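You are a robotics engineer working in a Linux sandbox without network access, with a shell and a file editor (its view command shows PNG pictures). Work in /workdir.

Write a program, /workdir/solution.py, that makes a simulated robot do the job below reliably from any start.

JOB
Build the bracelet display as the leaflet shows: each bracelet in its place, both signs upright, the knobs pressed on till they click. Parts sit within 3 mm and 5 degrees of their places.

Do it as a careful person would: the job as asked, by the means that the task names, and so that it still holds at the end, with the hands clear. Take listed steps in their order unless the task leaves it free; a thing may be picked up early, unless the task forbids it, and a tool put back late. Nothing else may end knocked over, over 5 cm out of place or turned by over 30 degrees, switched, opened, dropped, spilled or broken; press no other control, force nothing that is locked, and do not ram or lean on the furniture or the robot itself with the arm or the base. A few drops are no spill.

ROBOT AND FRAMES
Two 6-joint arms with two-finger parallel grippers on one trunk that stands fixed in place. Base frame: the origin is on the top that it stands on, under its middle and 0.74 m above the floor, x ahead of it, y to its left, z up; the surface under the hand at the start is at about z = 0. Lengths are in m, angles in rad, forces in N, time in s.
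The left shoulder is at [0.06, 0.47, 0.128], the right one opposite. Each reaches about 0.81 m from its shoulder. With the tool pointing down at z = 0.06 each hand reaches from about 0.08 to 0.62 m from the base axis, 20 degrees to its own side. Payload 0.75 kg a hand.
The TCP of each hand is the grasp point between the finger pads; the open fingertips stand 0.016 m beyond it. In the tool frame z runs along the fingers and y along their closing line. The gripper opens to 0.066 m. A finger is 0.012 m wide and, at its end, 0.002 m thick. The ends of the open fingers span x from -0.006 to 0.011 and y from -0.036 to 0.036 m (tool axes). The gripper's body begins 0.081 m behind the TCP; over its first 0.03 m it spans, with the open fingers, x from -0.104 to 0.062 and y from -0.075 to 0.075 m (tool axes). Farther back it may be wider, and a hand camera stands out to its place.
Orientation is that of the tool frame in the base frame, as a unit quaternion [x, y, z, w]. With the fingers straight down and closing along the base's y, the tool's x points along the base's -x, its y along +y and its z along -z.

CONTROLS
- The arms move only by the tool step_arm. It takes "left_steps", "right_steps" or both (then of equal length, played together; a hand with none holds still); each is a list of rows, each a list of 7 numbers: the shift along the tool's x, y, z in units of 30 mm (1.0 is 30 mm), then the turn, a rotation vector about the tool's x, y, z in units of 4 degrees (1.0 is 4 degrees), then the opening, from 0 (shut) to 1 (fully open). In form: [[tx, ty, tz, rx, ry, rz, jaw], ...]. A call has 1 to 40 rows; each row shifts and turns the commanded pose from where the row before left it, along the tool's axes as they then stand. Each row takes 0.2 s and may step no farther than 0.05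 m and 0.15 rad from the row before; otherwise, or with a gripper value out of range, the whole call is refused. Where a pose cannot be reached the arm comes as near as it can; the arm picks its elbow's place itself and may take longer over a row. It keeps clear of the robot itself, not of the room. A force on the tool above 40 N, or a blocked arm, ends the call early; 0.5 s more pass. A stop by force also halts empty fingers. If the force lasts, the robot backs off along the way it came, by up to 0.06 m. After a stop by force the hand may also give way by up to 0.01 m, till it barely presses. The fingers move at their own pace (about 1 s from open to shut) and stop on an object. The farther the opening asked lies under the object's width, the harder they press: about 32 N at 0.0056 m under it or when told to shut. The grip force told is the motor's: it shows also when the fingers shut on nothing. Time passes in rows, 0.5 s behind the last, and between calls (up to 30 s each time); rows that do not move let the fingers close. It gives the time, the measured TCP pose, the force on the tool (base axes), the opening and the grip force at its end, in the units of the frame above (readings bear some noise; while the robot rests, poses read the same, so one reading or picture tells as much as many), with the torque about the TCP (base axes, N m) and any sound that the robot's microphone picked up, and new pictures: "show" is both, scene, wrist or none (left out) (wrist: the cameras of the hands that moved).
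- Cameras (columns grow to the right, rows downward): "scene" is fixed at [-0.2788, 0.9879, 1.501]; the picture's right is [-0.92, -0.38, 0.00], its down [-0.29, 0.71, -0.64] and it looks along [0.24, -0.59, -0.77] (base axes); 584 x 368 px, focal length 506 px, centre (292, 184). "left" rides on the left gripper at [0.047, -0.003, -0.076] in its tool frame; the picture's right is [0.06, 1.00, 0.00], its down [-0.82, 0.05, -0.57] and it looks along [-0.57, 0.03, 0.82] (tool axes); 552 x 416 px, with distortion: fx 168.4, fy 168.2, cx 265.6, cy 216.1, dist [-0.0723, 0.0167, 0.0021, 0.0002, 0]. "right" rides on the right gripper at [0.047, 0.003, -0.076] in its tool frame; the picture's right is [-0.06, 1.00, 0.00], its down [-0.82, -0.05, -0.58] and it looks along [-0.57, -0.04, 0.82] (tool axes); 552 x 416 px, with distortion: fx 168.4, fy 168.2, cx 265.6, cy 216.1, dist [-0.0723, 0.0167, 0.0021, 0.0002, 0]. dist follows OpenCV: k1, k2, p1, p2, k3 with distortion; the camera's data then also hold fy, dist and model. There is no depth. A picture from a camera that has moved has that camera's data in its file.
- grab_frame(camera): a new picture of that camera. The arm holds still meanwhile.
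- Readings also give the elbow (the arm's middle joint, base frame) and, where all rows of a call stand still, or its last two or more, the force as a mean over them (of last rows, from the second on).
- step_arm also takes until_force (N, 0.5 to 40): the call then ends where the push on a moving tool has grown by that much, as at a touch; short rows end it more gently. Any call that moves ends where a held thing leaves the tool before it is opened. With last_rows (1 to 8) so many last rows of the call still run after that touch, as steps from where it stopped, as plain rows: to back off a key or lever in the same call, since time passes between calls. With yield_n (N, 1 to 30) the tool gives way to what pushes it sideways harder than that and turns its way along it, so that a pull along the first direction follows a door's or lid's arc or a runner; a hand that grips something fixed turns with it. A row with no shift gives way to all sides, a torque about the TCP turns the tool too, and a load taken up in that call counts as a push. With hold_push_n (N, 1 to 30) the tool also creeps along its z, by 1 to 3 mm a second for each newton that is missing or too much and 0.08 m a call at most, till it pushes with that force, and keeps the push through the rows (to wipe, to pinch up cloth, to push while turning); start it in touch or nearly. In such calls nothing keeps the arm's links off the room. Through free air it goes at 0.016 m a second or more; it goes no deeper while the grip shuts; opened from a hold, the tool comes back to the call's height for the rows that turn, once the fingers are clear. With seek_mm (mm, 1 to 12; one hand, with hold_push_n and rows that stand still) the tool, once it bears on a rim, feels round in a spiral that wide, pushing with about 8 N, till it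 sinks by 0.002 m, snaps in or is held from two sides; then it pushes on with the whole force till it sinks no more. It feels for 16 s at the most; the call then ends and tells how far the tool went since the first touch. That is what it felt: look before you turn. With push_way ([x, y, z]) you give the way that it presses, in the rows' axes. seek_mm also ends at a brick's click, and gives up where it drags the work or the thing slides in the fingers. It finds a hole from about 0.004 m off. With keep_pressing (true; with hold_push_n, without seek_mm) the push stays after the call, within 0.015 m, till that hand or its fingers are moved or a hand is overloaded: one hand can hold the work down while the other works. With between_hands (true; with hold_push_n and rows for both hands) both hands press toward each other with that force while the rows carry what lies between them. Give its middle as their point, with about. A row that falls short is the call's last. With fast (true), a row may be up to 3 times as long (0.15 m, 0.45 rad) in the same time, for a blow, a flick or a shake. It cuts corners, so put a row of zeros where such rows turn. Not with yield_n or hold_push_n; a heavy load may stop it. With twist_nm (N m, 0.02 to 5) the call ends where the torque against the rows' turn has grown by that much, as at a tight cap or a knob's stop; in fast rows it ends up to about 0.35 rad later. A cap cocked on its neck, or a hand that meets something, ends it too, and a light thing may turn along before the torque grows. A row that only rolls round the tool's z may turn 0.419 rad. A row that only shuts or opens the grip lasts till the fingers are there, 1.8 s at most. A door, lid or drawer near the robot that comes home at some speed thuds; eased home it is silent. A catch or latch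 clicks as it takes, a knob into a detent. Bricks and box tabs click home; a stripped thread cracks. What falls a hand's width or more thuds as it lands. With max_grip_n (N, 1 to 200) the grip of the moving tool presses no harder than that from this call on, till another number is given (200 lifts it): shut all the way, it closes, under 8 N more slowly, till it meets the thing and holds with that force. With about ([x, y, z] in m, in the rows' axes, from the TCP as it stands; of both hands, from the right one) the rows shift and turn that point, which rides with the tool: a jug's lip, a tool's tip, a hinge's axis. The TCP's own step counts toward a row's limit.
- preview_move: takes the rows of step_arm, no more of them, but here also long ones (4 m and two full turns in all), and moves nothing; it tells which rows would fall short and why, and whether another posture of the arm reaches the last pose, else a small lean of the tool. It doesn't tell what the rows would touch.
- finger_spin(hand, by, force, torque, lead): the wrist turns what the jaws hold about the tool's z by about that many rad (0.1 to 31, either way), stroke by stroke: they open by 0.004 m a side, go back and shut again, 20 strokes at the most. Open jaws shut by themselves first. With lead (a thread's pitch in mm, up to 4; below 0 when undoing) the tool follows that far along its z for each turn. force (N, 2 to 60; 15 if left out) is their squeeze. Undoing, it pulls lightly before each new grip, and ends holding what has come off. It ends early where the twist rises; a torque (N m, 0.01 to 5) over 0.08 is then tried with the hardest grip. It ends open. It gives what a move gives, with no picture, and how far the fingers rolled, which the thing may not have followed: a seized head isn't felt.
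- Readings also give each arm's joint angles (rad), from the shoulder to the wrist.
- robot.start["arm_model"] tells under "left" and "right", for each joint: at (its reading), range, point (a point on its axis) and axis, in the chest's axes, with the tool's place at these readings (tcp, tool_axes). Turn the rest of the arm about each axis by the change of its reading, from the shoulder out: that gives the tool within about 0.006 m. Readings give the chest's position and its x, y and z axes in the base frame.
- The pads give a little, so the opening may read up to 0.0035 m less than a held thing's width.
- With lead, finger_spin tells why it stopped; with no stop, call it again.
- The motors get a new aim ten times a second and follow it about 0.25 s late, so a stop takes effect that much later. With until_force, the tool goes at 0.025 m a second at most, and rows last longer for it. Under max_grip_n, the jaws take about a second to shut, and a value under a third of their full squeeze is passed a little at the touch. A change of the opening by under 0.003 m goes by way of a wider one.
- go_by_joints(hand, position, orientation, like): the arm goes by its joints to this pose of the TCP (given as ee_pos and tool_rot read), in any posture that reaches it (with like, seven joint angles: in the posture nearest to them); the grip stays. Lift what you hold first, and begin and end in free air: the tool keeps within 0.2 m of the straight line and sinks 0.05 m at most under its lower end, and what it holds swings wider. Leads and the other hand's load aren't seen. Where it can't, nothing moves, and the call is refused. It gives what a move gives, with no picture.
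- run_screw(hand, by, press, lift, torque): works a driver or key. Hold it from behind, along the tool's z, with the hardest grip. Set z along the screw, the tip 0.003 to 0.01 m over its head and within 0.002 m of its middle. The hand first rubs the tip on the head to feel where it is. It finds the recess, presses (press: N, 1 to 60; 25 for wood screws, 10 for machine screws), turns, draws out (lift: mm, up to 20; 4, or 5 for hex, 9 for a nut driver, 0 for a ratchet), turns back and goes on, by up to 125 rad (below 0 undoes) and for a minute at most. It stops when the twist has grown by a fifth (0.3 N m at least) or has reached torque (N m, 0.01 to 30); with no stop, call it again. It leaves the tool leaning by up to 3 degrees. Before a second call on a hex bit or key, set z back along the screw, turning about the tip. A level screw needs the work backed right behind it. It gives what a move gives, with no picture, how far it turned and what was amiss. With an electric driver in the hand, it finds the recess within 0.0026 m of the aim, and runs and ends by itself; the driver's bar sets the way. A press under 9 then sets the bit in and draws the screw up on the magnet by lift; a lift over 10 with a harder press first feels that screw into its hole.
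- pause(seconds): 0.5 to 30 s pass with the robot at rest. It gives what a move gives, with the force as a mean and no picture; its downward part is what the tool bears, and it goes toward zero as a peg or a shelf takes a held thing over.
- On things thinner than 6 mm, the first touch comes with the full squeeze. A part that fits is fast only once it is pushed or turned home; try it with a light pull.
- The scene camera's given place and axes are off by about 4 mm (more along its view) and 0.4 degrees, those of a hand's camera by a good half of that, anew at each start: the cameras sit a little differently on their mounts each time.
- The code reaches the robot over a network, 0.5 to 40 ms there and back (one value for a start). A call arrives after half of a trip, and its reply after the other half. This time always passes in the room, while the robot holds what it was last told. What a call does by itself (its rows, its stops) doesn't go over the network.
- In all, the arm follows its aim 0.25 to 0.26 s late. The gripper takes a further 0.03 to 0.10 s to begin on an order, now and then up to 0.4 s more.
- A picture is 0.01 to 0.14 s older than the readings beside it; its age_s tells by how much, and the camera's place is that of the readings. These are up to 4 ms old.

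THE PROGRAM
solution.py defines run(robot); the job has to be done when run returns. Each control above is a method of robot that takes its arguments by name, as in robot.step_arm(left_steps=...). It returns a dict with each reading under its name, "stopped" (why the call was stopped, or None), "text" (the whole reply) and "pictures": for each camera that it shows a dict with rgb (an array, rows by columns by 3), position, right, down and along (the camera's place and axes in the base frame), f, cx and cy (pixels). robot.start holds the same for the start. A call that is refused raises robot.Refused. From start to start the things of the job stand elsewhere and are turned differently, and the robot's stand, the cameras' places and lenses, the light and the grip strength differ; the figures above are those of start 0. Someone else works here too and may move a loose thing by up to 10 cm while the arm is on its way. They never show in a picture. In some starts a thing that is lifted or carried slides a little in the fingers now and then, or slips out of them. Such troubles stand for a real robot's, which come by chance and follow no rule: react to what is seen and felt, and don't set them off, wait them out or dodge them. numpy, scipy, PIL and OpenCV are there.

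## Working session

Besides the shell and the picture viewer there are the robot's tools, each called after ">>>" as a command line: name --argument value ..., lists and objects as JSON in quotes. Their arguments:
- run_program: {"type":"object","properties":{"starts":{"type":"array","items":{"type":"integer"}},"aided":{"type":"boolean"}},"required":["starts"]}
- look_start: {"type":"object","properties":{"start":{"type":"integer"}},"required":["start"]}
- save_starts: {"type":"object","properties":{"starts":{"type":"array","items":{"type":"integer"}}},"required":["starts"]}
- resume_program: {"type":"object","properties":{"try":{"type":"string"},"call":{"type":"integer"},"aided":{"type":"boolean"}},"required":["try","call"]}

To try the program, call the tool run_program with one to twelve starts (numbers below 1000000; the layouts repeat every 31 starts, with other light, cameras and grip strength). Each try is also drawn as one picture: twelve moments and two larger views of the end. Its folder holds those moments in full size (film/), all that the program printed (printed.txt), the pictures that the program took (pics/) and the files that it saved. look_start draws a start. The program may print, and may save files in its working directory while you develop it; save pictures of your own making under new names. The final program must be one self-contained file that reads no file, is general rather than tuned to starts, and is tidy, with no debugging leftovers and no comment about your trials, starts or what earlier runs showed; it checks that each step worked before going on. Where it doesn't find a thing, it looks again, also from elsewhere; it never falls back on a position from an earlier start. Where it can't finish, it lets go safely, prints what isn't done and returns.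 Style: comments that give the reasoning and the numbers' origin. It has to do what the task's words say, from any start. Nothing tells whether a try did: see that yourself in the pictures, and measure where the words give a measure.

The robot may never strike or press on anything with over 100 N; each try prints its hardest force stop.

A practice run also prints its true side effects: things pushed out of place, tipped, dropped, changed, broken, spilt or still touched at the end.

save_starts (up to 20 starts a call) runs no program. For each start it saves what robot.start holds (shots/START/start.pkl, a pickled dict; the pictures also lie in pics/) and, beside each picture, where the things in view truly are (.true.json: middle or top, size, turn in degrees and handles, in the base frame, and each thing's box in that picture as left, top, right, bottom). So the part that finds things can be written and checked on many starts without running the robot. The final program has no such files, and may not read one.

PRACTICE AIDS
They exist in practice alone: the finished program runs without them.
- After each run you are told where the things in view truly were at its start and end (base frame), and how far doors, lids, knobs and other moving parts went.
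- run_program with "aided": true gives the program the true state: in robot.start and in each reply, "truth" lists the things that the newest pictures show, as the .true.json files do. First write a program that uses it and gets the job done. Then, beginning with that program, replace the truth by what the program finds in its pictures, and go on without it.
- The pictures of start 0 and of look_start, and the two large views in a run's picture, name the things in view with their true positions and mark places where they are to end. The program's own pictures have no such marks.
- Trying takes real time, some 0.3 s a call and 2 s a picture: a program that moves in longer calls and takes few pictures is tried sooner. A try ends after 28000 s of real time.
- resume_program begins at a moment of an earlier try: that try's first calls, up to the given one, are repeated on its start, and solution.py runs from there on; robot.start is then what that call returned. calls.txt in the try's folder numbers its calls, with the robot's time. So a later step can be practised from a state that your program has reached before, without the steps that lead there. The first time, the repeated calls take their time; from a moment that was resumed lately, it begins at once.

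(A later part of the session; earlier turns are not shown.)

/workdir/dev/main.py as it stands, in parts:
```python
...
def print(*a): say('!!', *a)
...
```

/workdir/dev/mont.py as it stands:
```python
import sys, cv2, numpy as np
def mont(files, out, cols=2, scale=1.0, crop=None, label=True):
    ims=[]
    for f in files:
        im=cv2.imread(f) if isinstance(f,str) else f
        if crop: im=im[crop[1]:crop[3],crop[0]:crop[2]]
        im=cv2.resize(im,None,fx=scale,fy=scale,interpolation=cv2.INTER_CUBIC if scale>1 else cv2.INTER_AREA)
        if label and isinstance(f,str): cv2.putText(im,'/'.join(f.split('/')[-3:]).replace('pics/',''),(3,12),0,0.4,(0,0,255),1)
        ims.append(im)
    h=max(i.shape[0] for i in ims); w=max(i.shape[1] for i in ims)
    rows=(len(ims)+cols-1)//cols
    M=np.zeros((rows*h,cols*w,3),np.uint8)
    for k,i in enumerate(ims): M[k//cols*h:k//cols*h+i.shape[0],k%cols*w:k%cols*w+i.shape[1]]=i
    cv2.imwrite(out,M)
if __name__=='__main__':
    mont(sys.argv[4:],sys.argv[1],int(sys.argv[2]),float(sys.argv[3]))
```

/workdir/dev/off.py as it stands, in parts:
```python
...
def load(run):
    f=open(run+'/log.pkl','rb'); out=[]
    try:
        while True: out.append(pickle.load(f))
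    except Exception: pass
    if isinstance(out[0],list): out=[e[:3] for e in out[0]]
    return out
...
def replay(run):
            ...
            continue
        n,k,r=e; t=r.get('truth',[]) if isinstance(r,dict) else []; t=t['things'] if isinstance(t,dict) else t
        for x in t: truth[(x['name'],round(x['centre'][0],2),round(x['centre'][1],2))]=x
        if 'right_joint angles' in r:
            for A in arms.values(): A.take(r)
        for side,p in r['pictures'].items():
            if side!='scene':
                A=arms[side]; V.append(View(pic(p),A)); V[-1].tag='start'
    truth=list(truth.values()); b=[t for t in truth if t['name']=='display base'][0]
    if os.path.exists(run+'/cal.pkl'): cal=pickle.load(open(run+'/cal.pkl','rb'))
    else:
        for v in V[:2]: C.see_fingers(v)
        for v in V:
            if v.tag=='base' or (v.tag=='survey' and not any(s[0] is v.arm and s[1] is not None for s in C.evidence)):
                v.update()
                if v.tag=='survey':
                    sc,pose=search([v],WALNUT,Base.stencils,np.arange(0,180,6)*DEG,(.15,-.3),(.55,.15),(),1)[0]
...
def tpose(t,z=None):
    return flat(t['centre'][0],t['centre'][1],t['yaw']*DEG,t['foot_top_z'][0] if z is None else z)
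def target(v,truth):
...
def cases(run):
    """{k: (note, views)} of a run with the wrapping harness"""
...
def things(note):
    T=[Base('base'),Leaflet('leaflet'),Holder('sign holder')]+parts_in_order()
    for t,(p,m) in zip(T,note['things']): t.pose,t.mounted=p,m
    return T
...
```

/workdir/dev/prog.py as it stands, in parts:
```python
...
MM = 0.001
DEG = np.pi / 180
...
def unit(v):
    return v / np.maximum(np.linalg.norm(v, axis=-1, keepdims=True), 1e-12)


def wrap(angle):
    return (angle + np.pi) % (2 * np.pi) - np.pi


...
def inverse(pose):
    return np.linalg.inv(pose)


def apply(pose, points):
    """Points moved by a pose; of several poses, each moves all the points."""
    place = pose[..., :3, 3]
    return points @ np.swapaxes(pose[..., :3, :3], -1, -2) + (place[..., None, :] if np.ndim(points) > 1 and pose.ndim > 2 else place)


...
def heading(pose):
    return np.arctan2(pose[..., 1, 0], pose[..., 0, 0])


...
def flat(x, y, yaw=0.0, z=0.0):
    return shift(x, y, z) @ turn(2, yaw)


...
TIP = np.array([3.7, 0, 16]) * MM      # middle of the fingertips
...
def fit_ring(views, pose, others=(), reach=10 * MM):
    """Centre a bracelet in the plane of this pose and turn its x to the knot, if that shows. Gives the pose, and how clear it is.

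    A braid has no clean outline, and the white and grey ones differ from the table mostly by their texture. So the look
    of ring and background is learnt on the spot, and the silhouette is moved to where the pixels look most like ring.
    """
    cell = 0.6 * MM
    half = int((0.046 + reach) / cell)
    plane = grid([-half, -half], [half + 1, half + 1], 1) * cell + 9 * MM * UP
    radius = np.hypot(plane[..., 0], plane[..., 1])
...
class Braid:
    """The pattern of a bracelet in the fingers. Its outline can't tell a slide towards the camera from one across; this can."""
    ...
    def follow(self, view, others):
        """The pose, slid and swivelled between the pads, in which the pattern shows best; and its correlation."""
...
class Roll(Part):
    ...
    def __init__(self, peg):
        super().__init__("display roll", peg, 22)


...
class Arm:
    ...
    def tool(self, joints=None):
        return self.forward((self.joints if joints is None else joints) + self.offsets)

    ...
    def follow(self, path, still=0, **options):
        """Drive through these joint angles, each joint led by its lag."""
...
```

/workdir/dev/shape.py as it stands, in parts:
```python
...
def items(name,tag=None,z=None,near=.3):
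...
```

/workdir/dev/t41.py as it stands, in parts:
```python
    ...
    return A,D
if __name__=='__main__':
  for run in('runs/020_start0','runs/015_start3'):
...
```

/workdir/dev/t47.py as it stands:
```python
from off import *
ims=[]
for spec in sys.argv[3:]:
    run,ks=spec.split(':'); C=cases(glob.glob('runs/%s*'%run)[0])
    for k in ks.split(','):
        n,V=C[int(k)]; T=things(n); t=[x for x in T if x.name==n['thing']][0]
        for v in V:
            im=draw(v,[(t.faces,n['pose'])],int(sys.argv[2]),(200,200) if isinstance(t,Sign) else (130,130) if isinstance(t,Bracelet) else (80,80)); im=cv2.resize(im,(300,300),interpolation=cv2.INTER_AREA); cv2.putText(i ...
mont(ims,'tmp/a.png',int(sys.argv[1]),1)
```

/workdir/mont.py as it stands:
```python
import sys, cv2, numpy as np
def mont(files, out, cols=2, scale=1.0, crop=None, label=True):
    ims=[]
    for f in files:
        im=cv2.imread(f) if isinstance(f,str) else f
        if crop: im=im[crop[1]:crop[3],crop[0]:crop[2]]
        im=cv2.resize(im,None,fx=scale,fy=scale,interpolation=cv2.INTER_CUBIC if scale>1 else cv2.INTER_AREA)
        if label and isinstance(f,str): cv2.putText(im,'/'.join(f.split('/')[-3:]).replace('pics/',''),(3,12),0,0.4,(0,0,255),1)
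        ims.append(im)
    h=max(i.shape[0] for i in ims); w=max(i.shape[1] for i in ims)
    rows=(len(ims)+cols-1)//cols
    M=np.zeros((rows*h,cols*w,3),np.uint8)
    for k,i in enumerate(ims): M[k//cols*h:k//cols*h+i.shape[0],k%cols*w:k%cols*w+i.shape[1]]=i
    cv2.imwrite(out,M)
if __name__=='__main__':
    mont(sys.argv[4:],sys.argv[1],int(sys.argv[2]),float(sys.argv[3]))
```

View /workdir/tmp/a.png

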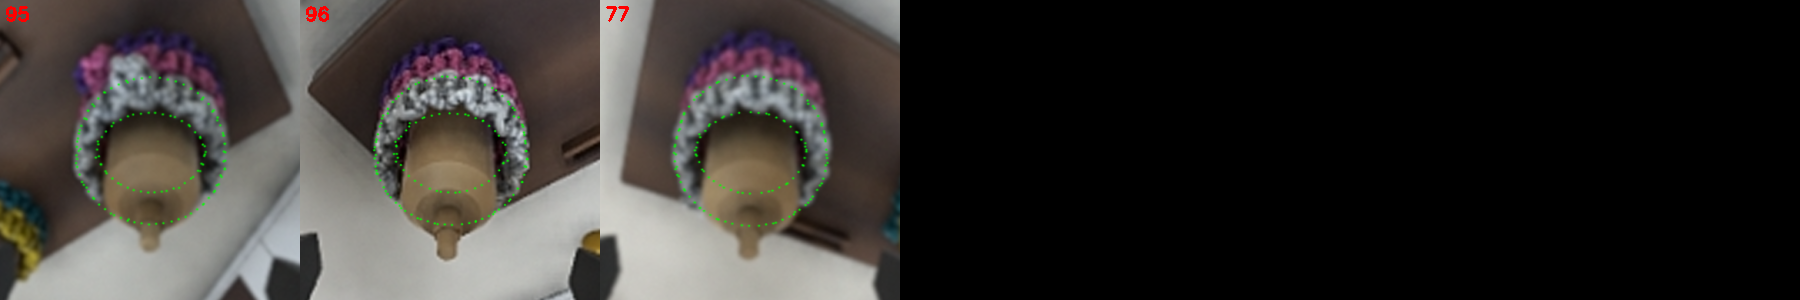

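```bash
cd /workdir; cat > dev/t56.py <<'E'
# ring placements: true offset after release vs. my look; in the gripping tool's level axes
from off import *
def true_off(truth,part,B):
    """true ring - true place, in my frame's axes (mm), yaw deg"""
    b=[x for x in truth if x['name']=='display base']; r=[x for x in truth if x['name']==part.name]
    if not b or not r: return np.full(4,np.nan)
    b,r=b[0],r[0]; TB=flat(b['centre'][0],b['centre'][1],(b['yaw']+90)*DEG); G=TB@part.place
    rolls=[np.array(x['centre'][:2]) for x in truth if x['name']=='display roll' and np.linalg.norm(x['centre'][:2]-G[:2,3])<.01]
    g=(G[:2,3]+rolls[0])/2 if rolls else G[:2,3]
    y=r['yaw']*DEG; c=np.array(r['centre'][:2])-.003*np.array([np.cos(y),np.sin(y)])
    return np.r_[(c-g)*1e3,(r['foot_top_z'][0]-G[2,3])*1e3,wrap(y-heading(G))/DEG]
if __name__=='__main__':
  for run in sys.argv[1:]:
    C=cases(run); ks=sorted(C); last=None
    for k in ks:
        n,V=C[k]
        if 'bracelet' not in n['thing']: continue
        T=things(n); th=[t for t in T if t.name==n['thing']][0]; G=T[0].pose@th.place
        if n['what']=='held': last=k; continue
        if n['what']=='look' and n['pose'][2,3]>.015 and last:
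            nh,Vh=C[last]; tool=Vh[0].tool; y=unit(tool[:2,1]); R=np.array([[y[1],-y[0]],y]); R[0]*=np.sign(R[0]@tool[:2,0])
            Th=things(nh); nb=C.get(last+1,[{}])[0]; Bh=nb['pose'] if nb.get('what')=='base' else Th[0].pose
            mine_h=(nh['pose']-Bh@th.place)[:3,3]*1e3; th_=true_off(Vh[0].truth,th,Bh); ta=true_off(V[-1].truth,th,None)
            look=(n['pose']-G)[:2,3]*1e3
            f=lambda v:'[%4.1f %4.1f]'%tuple(R@v[:2])
            print(run[7:].replace('_start','s'),'%3d'%k,th.name[:4],'held true-mine',f(th_[:2]-mine_h[:2]),'%4.1f'%(th_[2]-mine_h[2]),'after',f(ta),'y%2.0f'%ta[3],'look-true',f(look-ta[:2]),'y%3.0f'%(wrap(heading(n['pose'])-heading(G))/DEG-ta[3]),len(V)); last=None
E
python3 dev/t56.py runs/022_start{0,3} runs/023_start{1,6,10,12,27}
```

```text
2s0  25 purp held true-mine [-0.4  0.3] -0.5 after [-0.8 -2.2] y 2 look-true [ 0.5 -0.0] y  1 2
2s0  31 purp held true-mine [-3.1 -0.2] -0.3 after [-2.9  0.6] y 0 look-true [ 1.0 -0.5] y  0 2
2s0  45 teal held true-mine [-1.2 -0.1] -0.0 after [-1.9  0.1] y 1 look-true [ 1.2  0.4] y  2 2
2s0  54 pink held true-mine [-2.4  0.0] -5.7 after [-0.7 -0.7] y 0 look-true [ 0.2 -0.2] y  0 2
2s0  68 yell held true-mine [-1.1 -0.7] -0.0 after [-1.8 -0.4] y 0 look-true [ 0.3 -0.3] y -0 2
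2s0  78 whit held true-mine [-2.6 -1.1]  0.6 after [-1.6 -0.8] y 1 look-true [-1.0 -0.6] y  2 2
2s0  88 whit held true-mine [-0.0 -1.0] -0.1 after [ 4.1 -3.4] y115 look-true [ 0.1 -0.6] y -0 2
2s0  95 whit held true-mine [-0.9  1.1] -2.5 after [-0.4 -2.7] y98 look-true [-0.2 -1.8] y  0 2
2s0 102 whit held true-mine [-2.2  0.7] -3.0 after [-1.0 -2.9] y97 look-true [-0.4 -0.9] y  0 2
2s0 106 whit held true-mine [ 1.3 -1.0] -2.2 after [ 0.0  1.2] y 1 look-true [-0.2 -0.6] y  1 2
2s0 115 grey held true-mine [-0.8 -0.9]  1.0 after [-0.4  1.0] y 0 look-true [ 0.6  0.1] y  1 2
2s3  29 purp held true-mine [-0.9  0.0] -2.3 after [-2.2  1.8] y 1 look-true [ 0.3 -0.4] y  1 2
2s3  35 purp held true-mine [-0.8 -0.8] -1.5 after [-0.8 -1.5] y 1 look-true [ 0.1  0.2] y  0 2
2s3  44 teal held true-mine [-3.3  0.4] -2.4 after [-2.1 -0.2] y 3 look-true [ 0.1 -0.3] y  1 2
2s3  50 teal held true-mine [-0.6 -0.3] -1.8 after [-0.5  1.9] y-2 look-true [ 0.5 -0.4] y  2 2
2s3  59 pink held true-mine [-0.8 -0.4] -2.0 after [-2.3  0.8] y 1 look-true [ 0.5 -1.1] y -2 2
2s3  73 yell held true-mine [ 0.7 -1.0] -3.2 after [ 0.4 -1.5] y 0 look-true [ 0.7  0.6] y -1 2
2s3  82 whit held true-mine [-3.6 -0.7] -0.1 after [-1.5 -3.0] y 0 look-true [-0.3 -0.6] y  1 2
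2s3  88 whit held true-mine [-0.5 -0.3]  0.1 after [-1.0 -0.1] y-1 look-true [ 0.1  0.6] y -2 2
2s3  97 grey held true-mine [-0.7  0.1] -1.4 after [ 0.4  1.1] y 1 look-true [ 0.3 -1.4] y -0 2
3s1  27 purp held true-mine [-1.0  0.9] -0.7 after [-2.1  1.9] y 0 look-true [ 0.2 -0.4] y -1 2
3s1  35 purp held true-mine [-0.9  0.4]  1.1 after [-0.8  0.2] y 0 look-true [ 0.3 -0.3] y -0 2
3s1  45 teal held true-mine [-1.9  1.0] -1.4 after [-2.2  0.9] y 0 look-true [ 0.4  0.7] y  3 2
3s1  53 teal held true-mine [-1.4 -0.5] -0.3 after [-1.4 -0.9] y-1 look-true [-0.2 -0.8] y  0 2
3s1  61 teal held true-mine [-1.1  0.1]  0.2 after [-0.8  0.0] y 0 look-true [ 0.2  0.7] y  2 2
3s1  71 pink held true-mine [-0.8 -0.2] -0.2 after [-0.7 -0.7] y 0 look-true [ 1.2 -0.5] y -1 2
3s1  86 yell held true-mine [-1.5 -0.0] -0.4 after [-0.8  0.7] y 1 look-true [ 0.8 -0.5] y -0 2
3s1 101 whit held true-mine [-0.6 -0.2]  0.4 after [ 0.4 -0.2] y 0 look-true [ 1.0 -0.6] y -0 2
3s1 111 grey held true-mine [-0.0  0.0] -0.4 after [-0.4  0.9] y 1 look-true [-1.8  0.3] y -4 2
3s1 119 grey held true-mine [-1.3  0.4] -0.5 after [-1.1 -1.3] y 4 look-true [ 2.3 -1.4] y -4 2
3s1 127 grey held true-mine [ 0.1  0.5] -2.4 after [ 1.5 -0.0] y 6 look-true [-0.3 -0.6] y -1 2
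3s1 135 grey held true-mine [ 0.4  0.1]  0.3 after [ 0.5 -0.6] y 1 look-true [ 0.1 -0.4] y -1 2
3s6  26 purp held true-mine [ 2.1 -0.1]  0.9 after [ 2.0 -1.3] y 1 look-true [-0.8 -0.4] y -0 1
3s6  34 purp held true-mine [ 0.1  0.9]  1.0 after [ 0.2  0.5] y 1 look-true [-0.6 -0.0] y -2 1
3s6  49 teal held true-mine [-3.3 -0.6]  1.2 after [-2.5  0.6] y 1 look-true [ 1.1 -1.0] y -0 2
3s6  57 teal held true-mine [-1.4 -1.4] -1.8 after [-1.1 -0.1] y 1 look-true [ 0.1 -0.2] y  0 2
3s6  67 pink held true-mine [-2.0 -0.3] -1.7 after [-1.4  0.2] y 1 look-true [ 2.4 -0.0] y  3 1
3s6  77 yell held true-mine [-1.0 -0.1] -0.0 after [-2.5  0.6] y 1 look-true [ 0.1 -0.9] y -2 1
3s6  85 yell held true-mine [-0.7 -0.2] -1.3 after [-1.1 -0.9] y-1 look-true [ 0.4  0.3] y  1 2
3s6  95 whit held true-mine [-0.1  0.9]  0.1 after [-0.5 -0.5] y 1 look-true [-0.2  0.2] y-87 1
3s10  33 purp held true-mine [-0.3  0.6] -0.5 after [-0.1  0.3] y 1 look-true [ 0.4  0.6] y -2 2
3s10  43 teal held true-mine [-0.7 -0.3]  0.4 after [ 1.4 -0.3] y-1 look-true [ 0.6  0.3] y  0 1
3s10  55 pink held true-mine [-0.6  0.5] -0.2 after [-0.4  0.4] y 1 look-true [ 0.2  0.7] y -1 2
3s10  65 yell held true-mine [-1.0  1.3] -1.0 after [-1.3  0.7] y 0 look-true [ 0.5  0.3] y-38 1
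3s10  77 whit held true-mine [-0.2  0.3]  0.5 after [ 0.2  0.4] y 1 look-true [ 0.7 -0.7] y -2 1
3s12  31 purp held true-mine [-0.7 -0.3]  0.3 after [ 1.0  0.3] y-2 look-true [-0.5 -0.0] y  0 2
3s12  41 teal held true-mine [-2.0 -0.0] -0.2 after [-2.2  0.9] y 0 look-true [-0.4 -0.4] y  3 2
3s12  49 teal held true-mine [-2.0 -0.5] -1.7 after [-2.3 -0.8] y-1 look-true [ 1.0  0.5] y  2 2
3s12  59 pink held true-mine [ 0.9  0.4]  0.1 after [ 0.8 -0.9] y-1 look-true [-0.2 -0.8] y  2 2
3s12  67 pink held true-mine [-0.9 -0.3] -1.7 after [ 0.1 -0.3] y-2 look-true [ 0.4 -1.1] y  3 2
3s12  77 yell held true-mine [-2.0  0.3] -0.4 after [-2.3 -0.6] y-1 look-true [ 1.5 -0.8] y  5 2
3s12  92 whit held true-mine [ 1.7  0.5]  0.6 after [ 2.0  1.1] y-1 look-true [-0.6  0.4] y -1 2
3s12 100 whit held true-mine [ 0.4  0.3] -1.9 after [ 0.0 -0.0] y 0 look-true [-0.5 -0.4] y  0 2
3s12 110 grey held true-mine [ 0.3  0.9] -0.6 after [ 0.2  1.4] y 0 look-true [-1.3 -0.4] y  1 2
3s27  26 purp held true-mine [-6.0 -1.9] -2.4 after [-4.7 -1.6] y 0 look-true [ 0.4 -0.0] y -1 2
3s27  34 purp held true-mine [-0.2 -0.0]  4.0 after [-0.4  0.5] y 1 look-true [ 0.5  0.4] y -3 2
3s27  44 teal held true-mine [-3.2 -0.7] -4.2 after [-4.4 -1.0] y 0 look-true [ 0.3 -0.1] y -4 2
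3s27  52 teal held true-mine [-1.0  0.3]  0.9 after [-1.2  0.2] y 1 look-true [ 0.4  0.4] y  2 2
3s27  62 pink held true-mine [-1.3  0.1] -2.0 after [-3.0  0.2] y 0 look-true [ 0.7 -0.7] y  2 2
3s27  70 pink held true-mine [-2.0  0.5]  0.6 after [-0.9  0.7] y-1 look-true [ 0.6  0.1] y  0 2
3s27  80 yell held true-mine [-1.5 -0.7] -0.1 after [-1.2 -1.3] y 0 look-true [ 0.8 -0.8] y  3 2
3s27  96 whit held true-mine [ 0.5  1.0]  0.3 after [ 1.2  0.5] y 1 look-true [-0.8 -0.1] y-116 1
```

```bash
cd /workdir; cat > dev/t57.py <<'E'
# ring carries: per held view, braid-only pose, fit_ring pose, base fit; truth relative
from off import *
from t56 import true_off
out=[]
for run in sys.argv[1:]:
    C=cases(run); cur=None
    for k in sorted(C):
        n,V=C[k]
        if 'bracelet' not in n['thing']: continue
        v=V[0]; T=things(n); th=[t for t in T if t.name==n['thing']][0]; others=[t for t in T if t.pose is not None and t is not th]
        if n['what']!='held':
            if cur and n['what']=='look' and n['pose'][2,3]>.015: cur['after']=true_off(V[-1].truth,th,None); out.append(cur)
            cur=None; continue
        if cur is None:
            held=n['held']; cur=dict(run=run,k=k,name=th.name,regrip=n['pose'][2,3]>.015,views=[],place=th.place,held0=held,w=v.opening); br=Braid(v,held,others); continue
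        slid,like=br.follow(v,others); held=slid if like>.4 else held
        br=Braid(v,held,others); pose,clear=fit_ring([v],v.tool@held,others,5*MM); pose[:3,:3]=(v.tool@held)[:3,:3]
        nb=C.get(k+1,[{}])[0]; e=dict(k=k,tool=v.tool,braid=held,like=like,fit=inverse(v.tool)@pose,clear=clear,used=inverse(v.tool)@n['pose'],true=true_off(v.truth,th,None),B0=T[0].pose)
        if nb.get('what')=='base': e['B']=nb['pose']
        cur['views'].append(e)
pickle.dump(out,open('tmp/carries.pkl','wb'))
E
time python3 dev/t57.py runs/022_start{0,3} runs/023_start{1,6,10,12,27}
cat > dev/t58.py <<'E'
from off import *
D=pickle.load(open('tmp/carries.pkl','rb'))
rows={}
for c in D:
    vs=[e for e in c['views'] if 'B' in e]
    if not vs or c['w']<.05 or abs(c['after'][3])>20: continue
    e=vs[-1]; tool=e['tool']; y=unit(tool[:2,1]); R=np.eye(3); R[:2,:2]=[[y[1],-y[0]],y]; R[0,:2]*=np.sign(R[0,:2]@tool[:2,0])
    lean=np.arcsin(-tool[2,0]*np.sign(1))/DEG
    for hn in('held0','braid','fit','used'):
        for bn in('B0','B'):
            h=c[hn] if hn=='held0' else e[hn]
            rows.setdefault((c['regrip'],hn,bn),[]).append(np.r_[R@(e['true'][:3]-(tool@h-e[bn]@c['place'])[:3,3]*1e3),lean])
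for k,r in sorted(rows.items()):
    r=np.array(r); r=r[~np.isnan(r).any(1)]; print(k,len(r),'mean',r.mean(0)[:3],'sd',r.std(0)[:3],'mad',1.48*np.median(abs(r-np.median(r,0)),0)[:3])
print(np.c_[np.array(rows[False,'braid','B0'])[:,[3,0,1,2]],np.array(rows[False,'fit','B0'])[:,:2],np.array(rows[False,'fit','B'])[:,:3]].round(1))
E
python3 dev/t58.py
```

```text
(np.False_, 'braid', 'B') 39 mean [-0.9  -0.14 -0.64] sd [1.52 0.57 1.3 ] mad [1.01 0.45 0.82]
(np.False_, 'braid', 'B0') 39 mean [-0.68 -0.08 -0.77] sd [1.36 0.51 1.37] mad [1.   0.54 1.43]
(np.False_, 'fit', 'B') 39 mean [-1.19 -0.04 -0.64] sd [1.74 0.79 1.29] mad [1.59 0.78 0.95]
(np.False_, 'fit', 'B0') 39 mean [-0.98  0.03 -0.76] sd [1.41 0.75 1.35] mad [1.6  0.5  1.35]
(np.False_, 'held0', 'B') 39 mean [-1.02 -0.14 -1.13] sd [1.46 0.56 2.57] mad [0.88 0.45 1.03]
(np.False_, 'held0', 'B0') 39 mean [-0.8  -0.08 -1.25] sd [1.33 0.52 2.65] mad [1.23 0.55 1.24]
(np.False_, 'used', 'B') 39 mean [-1.11 -0.02 -0.71] sd [1.5  0.67 1.43] mad [0.98 0.64 0.88]
(np.False_, 'used', 'B0') 39 mean [-0.89  0.05 -0.83] sd [1.28 0.6  1.55] mad [0.96 0.5  1.3 ]
(np.True_, 'braid', 'B') 15 mean [-0.26 -0.07 -0.22] sd [0.84 0.38 1.6 ] mad [1.03 0.51 1.98]
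(np.True_, 'braid', 'B0') 15 mean [-0.29  0.01 -0.33] sd [0.82 0.67 1.51] mad [0.96 0.51 1.67]
(np.True_, 'fit', 'B') 15 mean [-1.33  0.15 -0.23] sd [1.37 0.8  1.61] mad [1.16 0.68 1.96]
(np.True_, 'fit', 'B0') 15 mean [-1.36  0.23 -0.34] sd [1.62 0.81 1.51] mad [2.   0.66 1.67]
(np.True_, 'held0', 'B') 15 mean [-0.26 -0.07 -0.22] sd [0.84 0.38 1.6 ] mad [1.03 0.51 1.98]
(np.True_, 'held0', 'B0') 15 mean [-0.29  0.01 -0.33] sd [0.82 0.67 1.51] mad [0.96 0.51 1.67]
(np.True_, 'used', 'B') 15 mean [-0.79  0.04 -0.23] sd [0.76 0.54 1.6 ] mad [0.65 0.43 1.97]
(np.True_, 'used', 'B0') 15 mean [-0.83  0.12 -0.34] sd [0.97 0.67 1.51] mad [0.91 0.71 1.67]
[[ 23.7   0.4   0.1   1.1  -0.8   0.1  -1.3   0.4   0.4]
 [ 24.1  -1.9   0.1  -1.4  -1.7  -0.1  -1.   -0.3  -0. ]
 [-21.2  -1.3  -0.2  -4.   -0.6   0.2  -2.    0.5  -3.3]
 [ -2.1  -0.3   0.4   0.2  -0.3   0.1  -0.2  -0.9   0. ]
 [ 11.7  -2.7  -1.5   0.5  -0.1  -2.6  -0.   -2.3   0.6]
 [ -0.4  -1.1   0.2   0.9   0.2   0.4   0.5  -0.8   0.5]
 [ 24.   -1.7   0.9  -1.6  -1.4   0.4  -1.4  -0.5  -2.5]
 [ 22.1  -3.3   0.1  -1.8  -3.8   0.2  -3.7   0.5  -1.9]
 [ 11.2  -1.2   0.2  -2.1  -1.2  -0.1  -1.3  -0.7  -1.9]
 [-10.2   1.8  -0.8  -4.1   0.1  -0.5   0.5  -0.8  -4. ]
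 [ 11.7  -3.   -0.3  -0.8  -0.1  -1.   -0.1  -1.4  -0.9]
 [ -0.3  -0.3   0.   -0.3   0.4   0.5  -0.    0.5  -1.4]
 [ 23.9   0.2   0.7   0.4  -0.9   1.2  -1.5   1.   -0.7]
 [ 24.    0.7   0.   -1.7  -1.2   0.4  -2.7   1.2  -1.4]
 [ 11.6  -0.9  -0.   -0.6  -1.6  -0.2  -1.2  -0.4  -0.2]
 [ -0.2  -1.2  -0.5   0.3  -1.7   0.1  -1.7   0.1  -0.4]
 [ 11.8  -0.8  -0.2   0.6   0.2  -0.3   0.2  -0.    0.3]
 [ -0.4   1.   -0.4  -1.2   0.8  -0.4  -0.   -0.1  -0.4]
 [ 25.2   1.9   0.3   0.9   1.4   0.6   1.7   0.3   0.3]
 [ 24.   -0.8  -0.2  -0.2  -1.6   0.1  -4.   -0.5   1.2]
 [ 23.4   0.8  -0.3  -2.1  -1.3  -0.4  -1.9  -0.3  -1.3]
 [ 35.9  -0.4  -0.6  -0.7  -2.8  -0.2  -2.8  -0.2  -0.6]
 [ 24.1  -0.2   0.5  -1.2  -0.2   1.4  -0.3   1.3   0.1]
 [ 24.8   1.5  -0.6  -0.4   0.3   0.1  -0.3   0.7   0.3]
 [ 23.7  -1.1  -0.9  -0.9  -2.6  -1.1  -2.   -0.3  -0.1]
 [ 12.3  -0.9  -0.2  -1.1  -1.3   0.2  -1.3   0.6   0.3]
 [ 35.8  -0.6   0.4  -0.7  -2.3   0.7  -2.2   0.9  -1. ]
 [ 24.3  -2.6  -0.5  -0.1  -1.3  -1.2   0.2  -0.7   1. ]
 [ 23.6  -1.2   0.3   1.8  -0.5   0.7  -1.    0.3   0.6]
 [ 24.4  -2.6  -0.9  -1.2  -2.8  -1.2  -2.2  -0.    0.2]
 [ 11.7   2.2   0.6   0.8   0.8   0.6   0.3   0.6   0.1]
 [ 23.9  -1.8   0.9  -1.8  -1.7   1.2  -2.    0.5  -0.4]
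 [ 11.7   1.2   0.4   0.6   2.9   0.4   2.1   0.3   0.6]
 [  0.5  -0.3   0.   -0.5   0.2   1.    0.9   1.1  -0.6]
 [ 23.8  -0.9  -0.    0.3  -2.3   0.1  -7.2  -1.9  -2.4]
 [ 24.   -2.2  -0.7  -4.2  -4.2  -0.7  -4.2  -0.7  -4.1]
 [  1.3  -1.    0.   -1.9  -2.1   0.3  -2.    0.2  -2. ]
 [ 35.3  -0.7  -0.4  -1.3  -2.6   0.   -2.2  -0.3  -0.1]
 [ 23.6  -1.4  -0.1  -0.2   0.    0.4   0.8   0.7   0.3]]
real	1m18.752s
user	1m17.589s
sys	0m1.284s
```

```bash
cd /workdir; cat dev/t44.py; for s in 1 12 27; do echo == $s; python3 dev/t44.py runs/023_start$s | cut -c1-150; done; grep -h VERDICT runs/02[23]*/out.txt
```

```text
from off import *
run=sys.argv[1]; log=load(run); last={}; n=0; k=0
for e in log:
    if e[0]=='note': k=e[2]['k']; continue
    if e[0]=='refused': continue
    n+=1; r=e[2]; t=r.get('truth') or []; t=t['things'] if isinstance(t,dict) else t
    if not r['pictures']: continue
    b=[x for x in t if x['name']=='display base']
    if not b: continue
    B=flat(b[0]['centre'][0],b[0]['centre'][1],(b[0]['yaw']+90)*DEG)
    for p in parts_in_order():
        if not isinstance(p,Bracelet): continue
        for x in t:
            if x['name']!=p.name: continue
            G=B@p.place; c=np.array(x['centre']); yaw=x['yaw']*DEG; c[:2]-=.003*np.array([np.cos(yaw),np.sin(yaw)])
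            d=apply(inverse(B@shift(*p.place[:3,3])),c-[0,0,.009])*1e3
            if np.linalg.norm(d)>10: continue
            v=np.r_[d,wrap(yaw-heading(G))/DEG]
            if p.name not in last or np.abs(v-last[p.name])[:2].max()>1.1 or abs(v-last[p.name])[3]>1.5:
                print('k%d'%k,p.name[:4],v.round(1),x['tilt'],end='; '); last[p.name]=v
print()
== 1
k25 purp [1.7 2.3 0.  0. ] 0; k31 purp [1.7 4.3 7.  0. ] 0; k33 purp [0.7 0.3 0.  0. ] 0; k41 teal [ 3.7 -1.3  8.   0. ] 0; k43 teal [-2.3  0.7  0.   
== 12
k29 purp [ 1.1 -0.7  0.  -2. ] 0; k39 teal [1.6 1.4 0.  0. ] 0; k44 teal [ 1.4 -0.6  0.   1. ] 0; k47 teal [-2.6 -0.3  0.  -1. ] 0; k57 pink [ 1.5  0.
== 27
k24 purp [-5.6  1.   0.   0. ] 0; k30 purp [-4.8  3.1  6.   1. ] 0; k32 purp [0.4 0.6 0.  1. ] 0; k42 teal [-0.3  4.5  0.   0. ] 0; k47 teal [-1.3  3.
VERDICT disp 0.8/0/-0/0 disp 0.8/0/0/0 purp 2.6/0/-10/0 teal 1.6/0/1/0 pink 3.4/0/-11/0 yell 2.6/0/-1/0 whit 0.7/0/2/0 grey 1.1/0/0/0 top  0.8/0/0/0 bras 0.8/0/0/0 bras 0.8/0/0/0 pric 0.5/0/0/0 head 1.8/0/0/5
VERDICT disp 0.6/0/0/0 disp 0.6/0/0/0 purp 3.4/0/2/0 teal 0.6/0/-1/0 pink 2.8/0/1/0 yell 2.6/0/0/0 whit 0.4/0/-2/0 grey 1.4/0/1/0 top  0.5/0/0/0 bras 0.6/0/-0/0 bras 0.6/0/-0/0 pric 1.4/0/0/0 head 1.5/0/1/0
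VERDICT disp 1.0/0/-0/0 disp 0.0/0/0/0 purp 1.5/0/0/0 teal 0.4/0/0/0 pink 1.0/0/0/0 yell 1.0/0/0/0 whit 0.4/0/0/0 grey 0.7/0/1/0 top  1.4/0/0/0 bras 1.0/0/-0/0 bras 0.0/0/-0/0 pric 0.5/0/0/0 head 0.0/0/0/0
VERDICT disp 0.9/0/-0/0 disp 0.3/0/0/0 purp 0.3/0/1/0 teal 1.5/0/-2/0 pink 0.2/0/1/0 yell 1.6/0/0/0 whit 0.4/0/1/0 grey 300.7/-58/-2/0 top  236.9/-100/88/0 bras 244.8/-110/-0/0 bras 304.7/-110/-0/0 pric 264.7/-12/86/0 head 279.4/-100/86/0
VERDICT disp 0.5/0/-0/0 disp 0.6/0/0/0 purp 2.7/0/-2/0 teal 2.6/0/-1/0 pink 0.5/0/-2/0 yell 2.5/0/-1/0 whit 0.3/0/0/0 grey 1.3/0/0/0 top  0.2/0/-1/0 bras 0.5/0/0/0 bras 0.6/0/0/0 pric 0.9/0/0/0 head 0.2/0/0/5
VERDICT disp 0.6/0/-0/0 disp 0.5/0/0/0 purp 1.6/0/1/0 teal 1.0/0/1/0 pink 0.9/0/-1/0 yell 1.8/0/0/0 whit 1.0/0/1/0 grey 417.2/-58/-15/0 top  212.1/-100/51/0 bras 158.4/-110/0/0 bras 134.6/-110/-0/0 pric 425.2/-12/23/0 head 360.8/-100/23/0
VERDICT disp 0.2/0/-0/0 disp 1.2/0/-0/0 purp 0.6/0/1/0 teal 1.6/0/1/0 pink 0.5/0/1/0 yell 1.7/0/-1/0 whit 0.6/0/1/0 grey 175.2/-58/-64/0 top  319.5/-100/28/0 bras 150.0/-110/0/0 bras 234.5/-110/-0/0 pric 400.2/-12/44/0 head 357.5/-100/44/0
```

```bash
cd /workdir; python3 dev/t44.py runs/023_start12 | tr ';' '\n' | grep purp; python3 dev/t44.py runs/023_start27 | tr ';' '\n' | grep purp;  grep -v 'base#\|settle' runs/023_start12/out.txt | sed -n '/CHECKPOINT 11/,$p' | cut -c1-130
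```

```text
k29 purp [ 1.1 -0.7  0.  -2. ] 0
 k65 purp [ 1.2  1.3  0.  -2. ] 0
k24 purp [-5.6  1.   0.   0. ] 0
 k30 purp [-4.8  3.1  6.   1. ] 0
 k32 purp [0.4 0.6 0.  1. ] 0
CHECKPOINT 11 call 611 t 779.6 cpu 97
price c611 r g0 y270 l12 $0.4 
 look#131 0.85 [2.3 1.7 -1.4][0.0 0.1 -0.1] T[-4.6 0.0 3.9]y-0
 last#132 0.68 [-0.3 0.1 -0.3][0.0 0.0 0.4]
 held#133 0.44 w48.7 [-0.4 0.0 -0.0][-0.0 0.3 0.0]
 held#134 0.77  [-1.4 0.1 -2.5][-0.3 -1.5 0.3]
 held#135 1.00  [0.0 -0.2 0.4][0.1 0.6 -0.0] T[1.2 -0.5 -0.2]y-1t1
 feel 9 9 o6
 release [2.2 0.8 5.6]
 look#138 0.93 [3.2 -0.3 2.1][-0.4 -6.9 0.4] T[-0.1 0.0 0.5]y-0t7
price c643 r g0 y270 l12 $0.5 
 look#140 1.00 [0.4 -0.0 0.1][-0.0 -0.0 -0.1] T[-0.3 -0.0 0.7]y-0t7
 held#142 0.73 w48.9 [-1.5 0.3 0.2][-0.4 -1.5 -0.4] T[-0.1 0.4 0.6]y-1t7
 held#143 0.90  [1.0 -0.3 0.1][0.2 1.6 0.3] T[-0.1 0.2 1.4]y-0t7
 held#144 0.98  [0.2 -0.1 -0.4][0.0 0.1 0.0] T[-0.1 0.2 0.5]y-0t1
 feel 5
 release [0.3 -0.5 -1.1]
 look#147 1.00 [0.1 0.3 -0.3][-0.0 0.0 0.3] T[0.7 -1.0 -0.3]y-0
CHECKPOINT 12 call 680 t 893.8 cpu 103
header c680 r g0 y180 l0 $0.1 
 look#148 0.92 [-0.0 1.0 1.4][0.1 -0.0 0.0] T[-1.3 -1.2 -2.1]y-0
 last#149 0.89 [-0.1 -0.2 -0.1][0.0 0.0 -0.0]
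 held#150 0.92 w1.7 [-0.5 -0.0 0.4][-0.0 -0.2 -0.0]
 held#151 0.86  [-0.6 0.2 -2.7][-0.1 -0.4 -0.2]
 held#152 0.88  [-0.3 -0.5 3.5][0.3 -0.3 -0.0] T[-1.4 -1.1 0.5]y-0t1
 feel 12 o9 6
 release [1.6 1.1 5.5]
 look#155 0.90 [1.9 0.1 2.7][0.5 -5.0 0.2] T[-0.0 -0.0 1.1]y-0t5
header c721 r g0 y180 l0 $0.1 
 look#157 0.95 [0.2 0.0 -0.2][0.0 0.0 -0.0] T[-0.0 -0.1 1.2]y-0t5
!! The display is built.
END t 962.4 cpu 107
VERDICT disp 0.5/0/-0/0 disp 0.6/0/0/0 purp 2.7/0/-2/0 teal 2.6/0/-1/0 pink 0.5/0/-2/0 yell 2.5/0/-1/0 whit 0.3/0/0/0 grey 1.3/0/0
```

```bash
cd /workdir; sed -n '/CHECKPOINT 4/,/CHECKPOINT 5/p' runs/023_start12/out.txt | cut -c1-120; cat > dev/t59.py <<'E'
from off import *
run=sys.argv[1]; k0,k1=int(sys.argv[2]),int(sys.argv[3]); names=sys.argv[4:]
C=cases(run)
for k in range(k0,k1+1):
    n,V=C[k]
    print(k,n['what'],[(x['name'][:4],[round(c*1e3) for c in x['centre']],x['yaw'],x['tilt']) for x in V[-1].truth if x['name'][:4] in names or x['name'][-4:] in names],'tip',apply(V[-1].tool,TIP)*1e3)
E
python3 dev/t59.py runs/023_start12 57 67 purp pink base
```

```text
CHECKPOINT 4 call 243 t 349.7 cpu 53
pink c243 r g0 y315 l12 $0.7 
 look#50 0.89 [-0.4 0.7 0.0][0.0 0.0 0.5] T[-0.6 0.2 -0.3]y-1
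 last#51 0.89 [0.1 -0.1 0.0][0.0 0.0 -0.2]
 held#52  w60.8 [0.0 0.0 0.0][0.0 0.0 0.0]
 held#53 0.92  [0.2 -0.1 -0.0][0.0 0.0 0.0]
 held#54 0.82  [0.2 0.4 -0.0][0.0 0.0 0.0] T[1.1 -1.7 -0.5]y-1t1
 base#55 0.97 [-0.8 -0.1 1.1]
 held#56 0.92  [0.4 -0.1 -0.1][0.0 0.0 0.0] T[-1.1 -1.0 1.8]y-1
 base#57 0.92 [0.5 0.4 0.2]
 release [-0.0 -0.2 1.8]
 base#58 0.98/0.98 [-0.1 -0.9 -0.2]
 look#59 0.87 [1.2 -2.5 -0.0][-0.0 -0.0 0.8] T[-0.6 0.2 -0.9]y-2
pink c285 r g0 y315 l12 $1.1 
 base#60 0.97/0.99 [-0.7 0.0 -0.2]
 look#61 0.83 [-0.4 -0.2 -0.0][-0.0 -0.0 0.7] T[-0.8 0.3 -1.0]y-3
 base#62 0.88 [-0.2 0.5 1.1]
 held#63  w61.3 [0.0 0.0 0.0][0.0 0.0 0.0] T[-0.5 -0.2 -0.9]y-3
 held#64 0.98  [0.1 -0.1 -0.0][0.0 0.0 0.0] T[0.7 0.2 -1.1]y-3
 base#65 0.95 [0.6 0.5 0.3]
 release [-0.1 -0.5 3.4]
 base#66 0.95/0.99 [-0.0 -1.1 0.1]
 look#67 0.84 [1.0 -2.3 -0.0][-0.0 -0.0 0.3] T[-0.4 0.8 -0.6]y-3
CHECKPOINT 5 call 316 t 431.9 cpu 59
57 base [('disp', [378, -140, 22], -175.0, 0), ('purp', [439, -147, 31], 118.0, 0), ('pink', [438, -146, 62], 94.0, 0)] tip [ 449.22 -145.51   55.53]
58 base [('disp', [378, -140, 22], -175.0, 0), ('purp', [439, -147, 31], 118.0, 0), ('pink', [441, -147, 49], 94.0, 0), ('twis', [315, 540, 29], -90.0, 0)] tip [ 445.79 -106.14  145.14]
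59 look [('disp', [378, -140, 22], -175.0, 0), ('purp', [439, -147, 31], 118.0, 0), ('pink', [441, -147, 49], 94.0, 0), ('twis', [315, 540, 29], -90.0, 0)] tip [ 445.79 -106.14  145.14]
60 base [('disp', [378, -140, 22], -175.0, 0), ('purp', [439, -147, 31], 118.0, 0), ('pink', [441, -147, 49], 94.0, 0), ('twis', [315, 540, 29], -90.0, 0)] tip [ 445.32 -105.64  146.46]
61 look [('disp', [378, -140, 22], -175.0, 0), ('purp', [439, -147, 31], 118.0, 0), ('pink', [441, -147, 49], 94.0, 0), ('twis', [315, 540, 29], -90.0, 0)] tip [ 445.32 -105.64  146.46]
62 base [('disp', [378, -140, 22], -175.0, 0), ('purp', [439, -147, 31], 118.0, 0), ('pink', [441, -147, 49], 94.0, 0)] tip [ 437.31 -167.18  123.95]
63 held [('disp', [378, -140, 22], -175.0, 0), ('purp', [439, -147, 31], 118.0, 0), ('pink', [441, -147, 49], 94.0, 0)] tip [ 450.14 -148.27   47.14]
64 held [('disp', [378, -140, 22], -175.0, 0), ('purp', [439, -147, 31], 118.0, 0), ('pink', [441, -146, 60], 94.0, 0)] tip [ 448.99 -147.5    58.3 ]
65 base [('disp', [378, -140, 22], -175.0, 0), ('purp', [439, -147, 31], 118.0, 0), ('pink', [441, -146, 60], 94.0, 0)] tip [ 448.99 -147.5    58.3 ]
66 base [('disp', [378, -140, 22], -175.0, 0), ('purp', [441, -147, 31], 118.0, 0), ('pink', [441, -146, 49], 93.0, 0), ('twis', [315, 540, 29], -90.0, 0)] tip [ 444.03 -105.24  145.11]
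67 look [('disp', [378, -140, 22], -175.0, 0), ('purp', [441, -147, 31], 118.0, 0), ('pink', [441, -146, 49], 93.0, 0), ('twis', [315, 540, 29], -90.0, 0)] tip [ 444.03 -105.24  145.11]
```

```bash
cd /workdir; cat dev/t45.py; python3 dev/t45.py runs/023_start12 57 58 | cut -c1-170; python3 dev/t45.py runs/023_start12 65 66 | cut -c1-170; python3 dev/t47.py 6 3 023_start12:56,59,63,64,67
```

```text
from off import *
log=load(sys.argv[1]); k0,k1=map(int,sys.argv[2:4]); job=Job(Fake(log[0][2])); A={a.side:a for a in job.arms}; on=False
for e in log:
    if e[0]=='note':
        if e[2]['k']==k0: on=True; n=e[2]; a=A[n['side']]; a.offsets=n['offsets']; B=n['pose']
        if e[2]['k']==k1: break
    elif on and e[0]=='step_arm':
        a.take(e[2]); rows=np.array(e[1][a.side+'_steps'])
        print(len(rows),(rows[:,:3].sum(0)*30).round(0),(apply(a.tool(),TIP)-B[:3,3]).round(4)*1e3,e[2][a.side+'_contact_force'],'w%.1f'%(a.opening*1e3),'j%.1f'%rows[-1,6],e[2].get('heard',''),'STOP' if e[2]['stopped'] else '')
1 [ 2. -3. 10.] [62.  -7.4 44. ] [1.5, 2.1, 5.8] w60.8 j0.0  
1 [ -7.  -2. -21.] [64.4 -9.  46. ] [11.5, 9.2, -1.3] w60.8 j0.0  
1 [-1.  4.  0.] [63.  -5.7 47.2] [13.3, 9.6, -0.5] w60.8 j0.0  
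1 [ 4. -3. 15.] [63.1 -6.9 47.7] [-7.3, -6.0, -0.2] w60.8 j0.0  
1 [ 0. -1.  1.] [64.  -7.7 45.2] [-11.4, -7.4, -2.0] w60.8 j0.0  
1 [0. 0. 0.] [64.2 -7.8 44.8] [-11.1, -8.2, -1.0] w66.0 j1.0  
4 [ 19.   1. -23.] [ 51.  -24.3  50.7] [11.1, 9.8, -0.4] w66.0 j1.0  
10 [-19.  -3. -97.] [ 51.8 -26.2 145.5] [0.6, 0.7, -6.8] w66.0 j1.0  
7 [-39. -42.  19.] [103.2 -22.  144.5] [-7.9, -3.5, -2.8] w66.0 j1.0  
7 [ -0.  74. -16.] [ 58.7  32.2 145. ] [-1.1, -2.1, -5.0] w66.0 j1.0  
1 [12.  4. 33.] [60.9 -8.8 48.1] [2.7, 1.4, 4.9] w61.3 j0.0  
1 [-7. -6. -5.] [64.9 -8.3 47.1] [-11.0, -7.3, 0.7] w61.3 j0.0  
1 [  3.   5. -17.] [62.  -8.6 48.8] [11.2, 7.9, -3.0] w61.3 j0.0  
1 [ 4. -0. 21.] [61.2 -7.  47.1] [2.7, 0.4, 6.1] w61.3 j0.0  
1 [-4. -4. -5.] [62.2 -7.3 46.9] [-11.4, -7.8, -0.9] w61.3 j0.0  
1 [ -0.  -0. -16.] [62.9 -9.1 48.8] [10.4, 9.0, -1.5] w61.3 j0.0  
1 [0. 0. 0.] [62.5 -9.3 49.2] [0.1, 0.0, 0.3] w65.9 j1.0  
4 [20. -0. -9.] [ 50.  -26.4  53.7] [10.6, 9.0, -0.7] w65.9 j1.0  
10 [-19.   0. -96.] [ 50.2 -26.5 149.3] [-0.4, -0.2, -7.1] w65.9 j1.0  
7 [-41. -44.  21.] [104.9 -23.5 145.1] [-17.1, -8.7, -5.4] w65.9 j1.0  
7 [-1. 73.  1.] [ 57.3  33.  144.8] [-6.1, -7.2, -1.3] w65.9 j1.0  
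```

View /workdir/tmp/a.png

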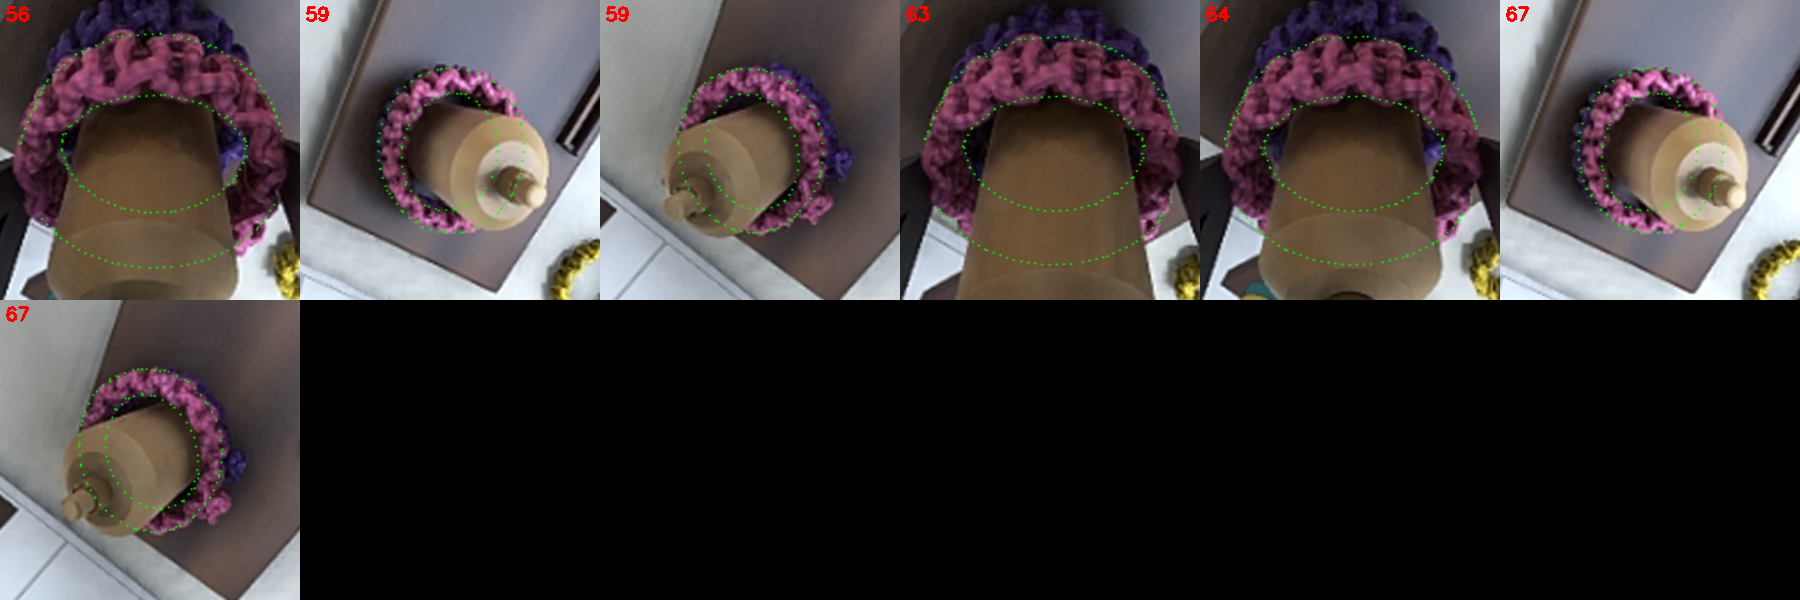

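```bash
cd /workdir; cat dev/ed.py; cat mk.sh; cat dev/guard.py; sed -n '/class Logged/,$p' dev/*.py | head -50
```

```text
def sub(path, a, b):
    path='/workdir/src/'+path if not path.startswith('/') else path
    s=open(path).read(); assert s.count(a)==1,(path,s.count(a),a); open(path,'w').write(s.replace(a,b))
def cut(path, a, b, new):
    """replace from the start of a up to the start of b (None: the end)"""
    path='/workdir/src/'+path if not path.startswith('/') else path
    s=open(path).read(); i=s.index(a); j=len(s) if b is None else s.index(b,i); open(path,'w').write(s[:i]+new+s[j:])
#!/bin/bash
# mk.sh [STOP [rundir checkpoint]] : dev build
cd /workdir
echo "STOP = ${1:-99}" > dev/conf.py
if [ -n "$2" ]; then c=$(grep "^CHECKPOINT $3 " $2/out.txt | head -1 | cut -d' ' -f4); echo "RESUME = ('/workdir/$2', $3, $c)" >> dev/conf.py; echo call $c; fi
[ -n "$SKIP" ] && echo "SKIP = $SKIP" >> dev/conf.py
python3 build.py dev/logtail.py dev/main.py dev/conf.py dev/guard.py && python3 -c "import ast;ast.parse(open('solution.py').read())"

_run = run
def run(robot):
    import traceback
    try: _run(robot)
    except Exception as e:
        say(traceback.format_exc()); _print('EXC', repr(e)[:100])
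class Logged:
    """dev only: records every call (without pixels; they are in pics/)"""
    def __init__(s, robot):
        s.r = robot; s.start = robot.start; s.Refused = robot.Refused; s.f = open('log.pkl', 'wb'); s.n = 0; s.truth = []; s.put('start', {}, robot.start)
    def put(s, n, k, r):
        s.t = r.get('t') or getattr(s, 't', 0); t = r.get('truth'); s.truth = (t['things'] if isinstance(t, dict) else t) if t else s.truth
        r = dict(r); r['pictures'] = {c: dict(p, rgb=cv2.imencode('.png', p['rgb'])[1]) for c, p in r.get('pictures', {}).items()}
        _pickle.dump((n, k, r), s.f); s.f.flush()
    def note(s, name, **k): _pickle.dump(('note', name, k), s.f)
    def __getattr__(s, n):
        def f(**k):
            try: r = getattr(s.r, n)(**k)
            except s.Refused as e:
                _pickle.dump(('refused', k, str(e)), s.f); raise
            s.n += 1; s.put(n, k, r); return r
        return f
_out = open('out.txt', 'w', buffering=1)
def say(*a): _out.write(' '.join(map(str, a)) + '\n')
np.set_printoptions(linewidth=200, suppress=True, precision=1)

# dev harness: logging by wrapping, checkpoints, truth comparison, overlays
RESUME = None
STOP = 99
SKIP = ()
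_st = {'k': 0, 'n0': 0}
_print = print
def print(*a): say('!!', *a)
def _v(x): return '[' + ' '.join('%.1f' % v for v in np.ravel(x)) + ']'
def _d(d): return _v(d[:3] * 1e3) + _v(d[3:] / DEG)
def _overlay(what, thing, pose, views):
    k = _st['k'] = _st['k'] + 1; ims = []
    for view in views:
        im = cv2.resize(view.rgb[..., ::-1].copy(), None, fx=2, fy=2, interpolation=cv2.INTER_CUBIC)
        for pieces, _ in thing.faces:
            for p in view.outline(pieces, pose, view.hidden)[1]: cv2.circle(im, tuple(np.rint((p * 2 + .5) * 16).astype(int)), 12, (0, 255, 0), -1, cv2.LINE_AA, 4)
        ims.append(im)
    cv2.imwrite('o%03d_%s_%s.jpg' % (k, what, thing.name.split()[0]), np.hstack(ims), [1, 85])
    job = _st['job']
    _st['rb'].note('dev', what=what, thing=thing.name, pose=pose, k=k, n=len(views), side=view.arm.side, offsets=view.arm.offsets, mount=view.arm.mount,
                   things=[(t.pose, t.mounted) for t in job.world.things], held=view.arm.held)
    return k
def _truth(thing, pose):
    t = _st['rb'].truth; b = [x for x in t if x['name'] == 'display base']
    if b: _st['b'] = b[0]
    ts = [x for x in t if x['name'] == thing.name]
    if not ts or 'b' not in _st: return ''
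    b = _st['b']; M = _st['job'].base.pose @ inverse(flat(b['centre'][0], b['centre'][1], (b['yaw'] + 90) * DEG))
    h = np.vstack(thing.hull()); c = apply(pose, (h.min(0) + h.max(0)) / 2)
    x = min(ts, key=lambda x: np.linalg.norm(apply(M, np.array(x['centre'])) - c))
    yaw = wrap(heading(M) + x['yaw'] * DEG - heading(pose))
```

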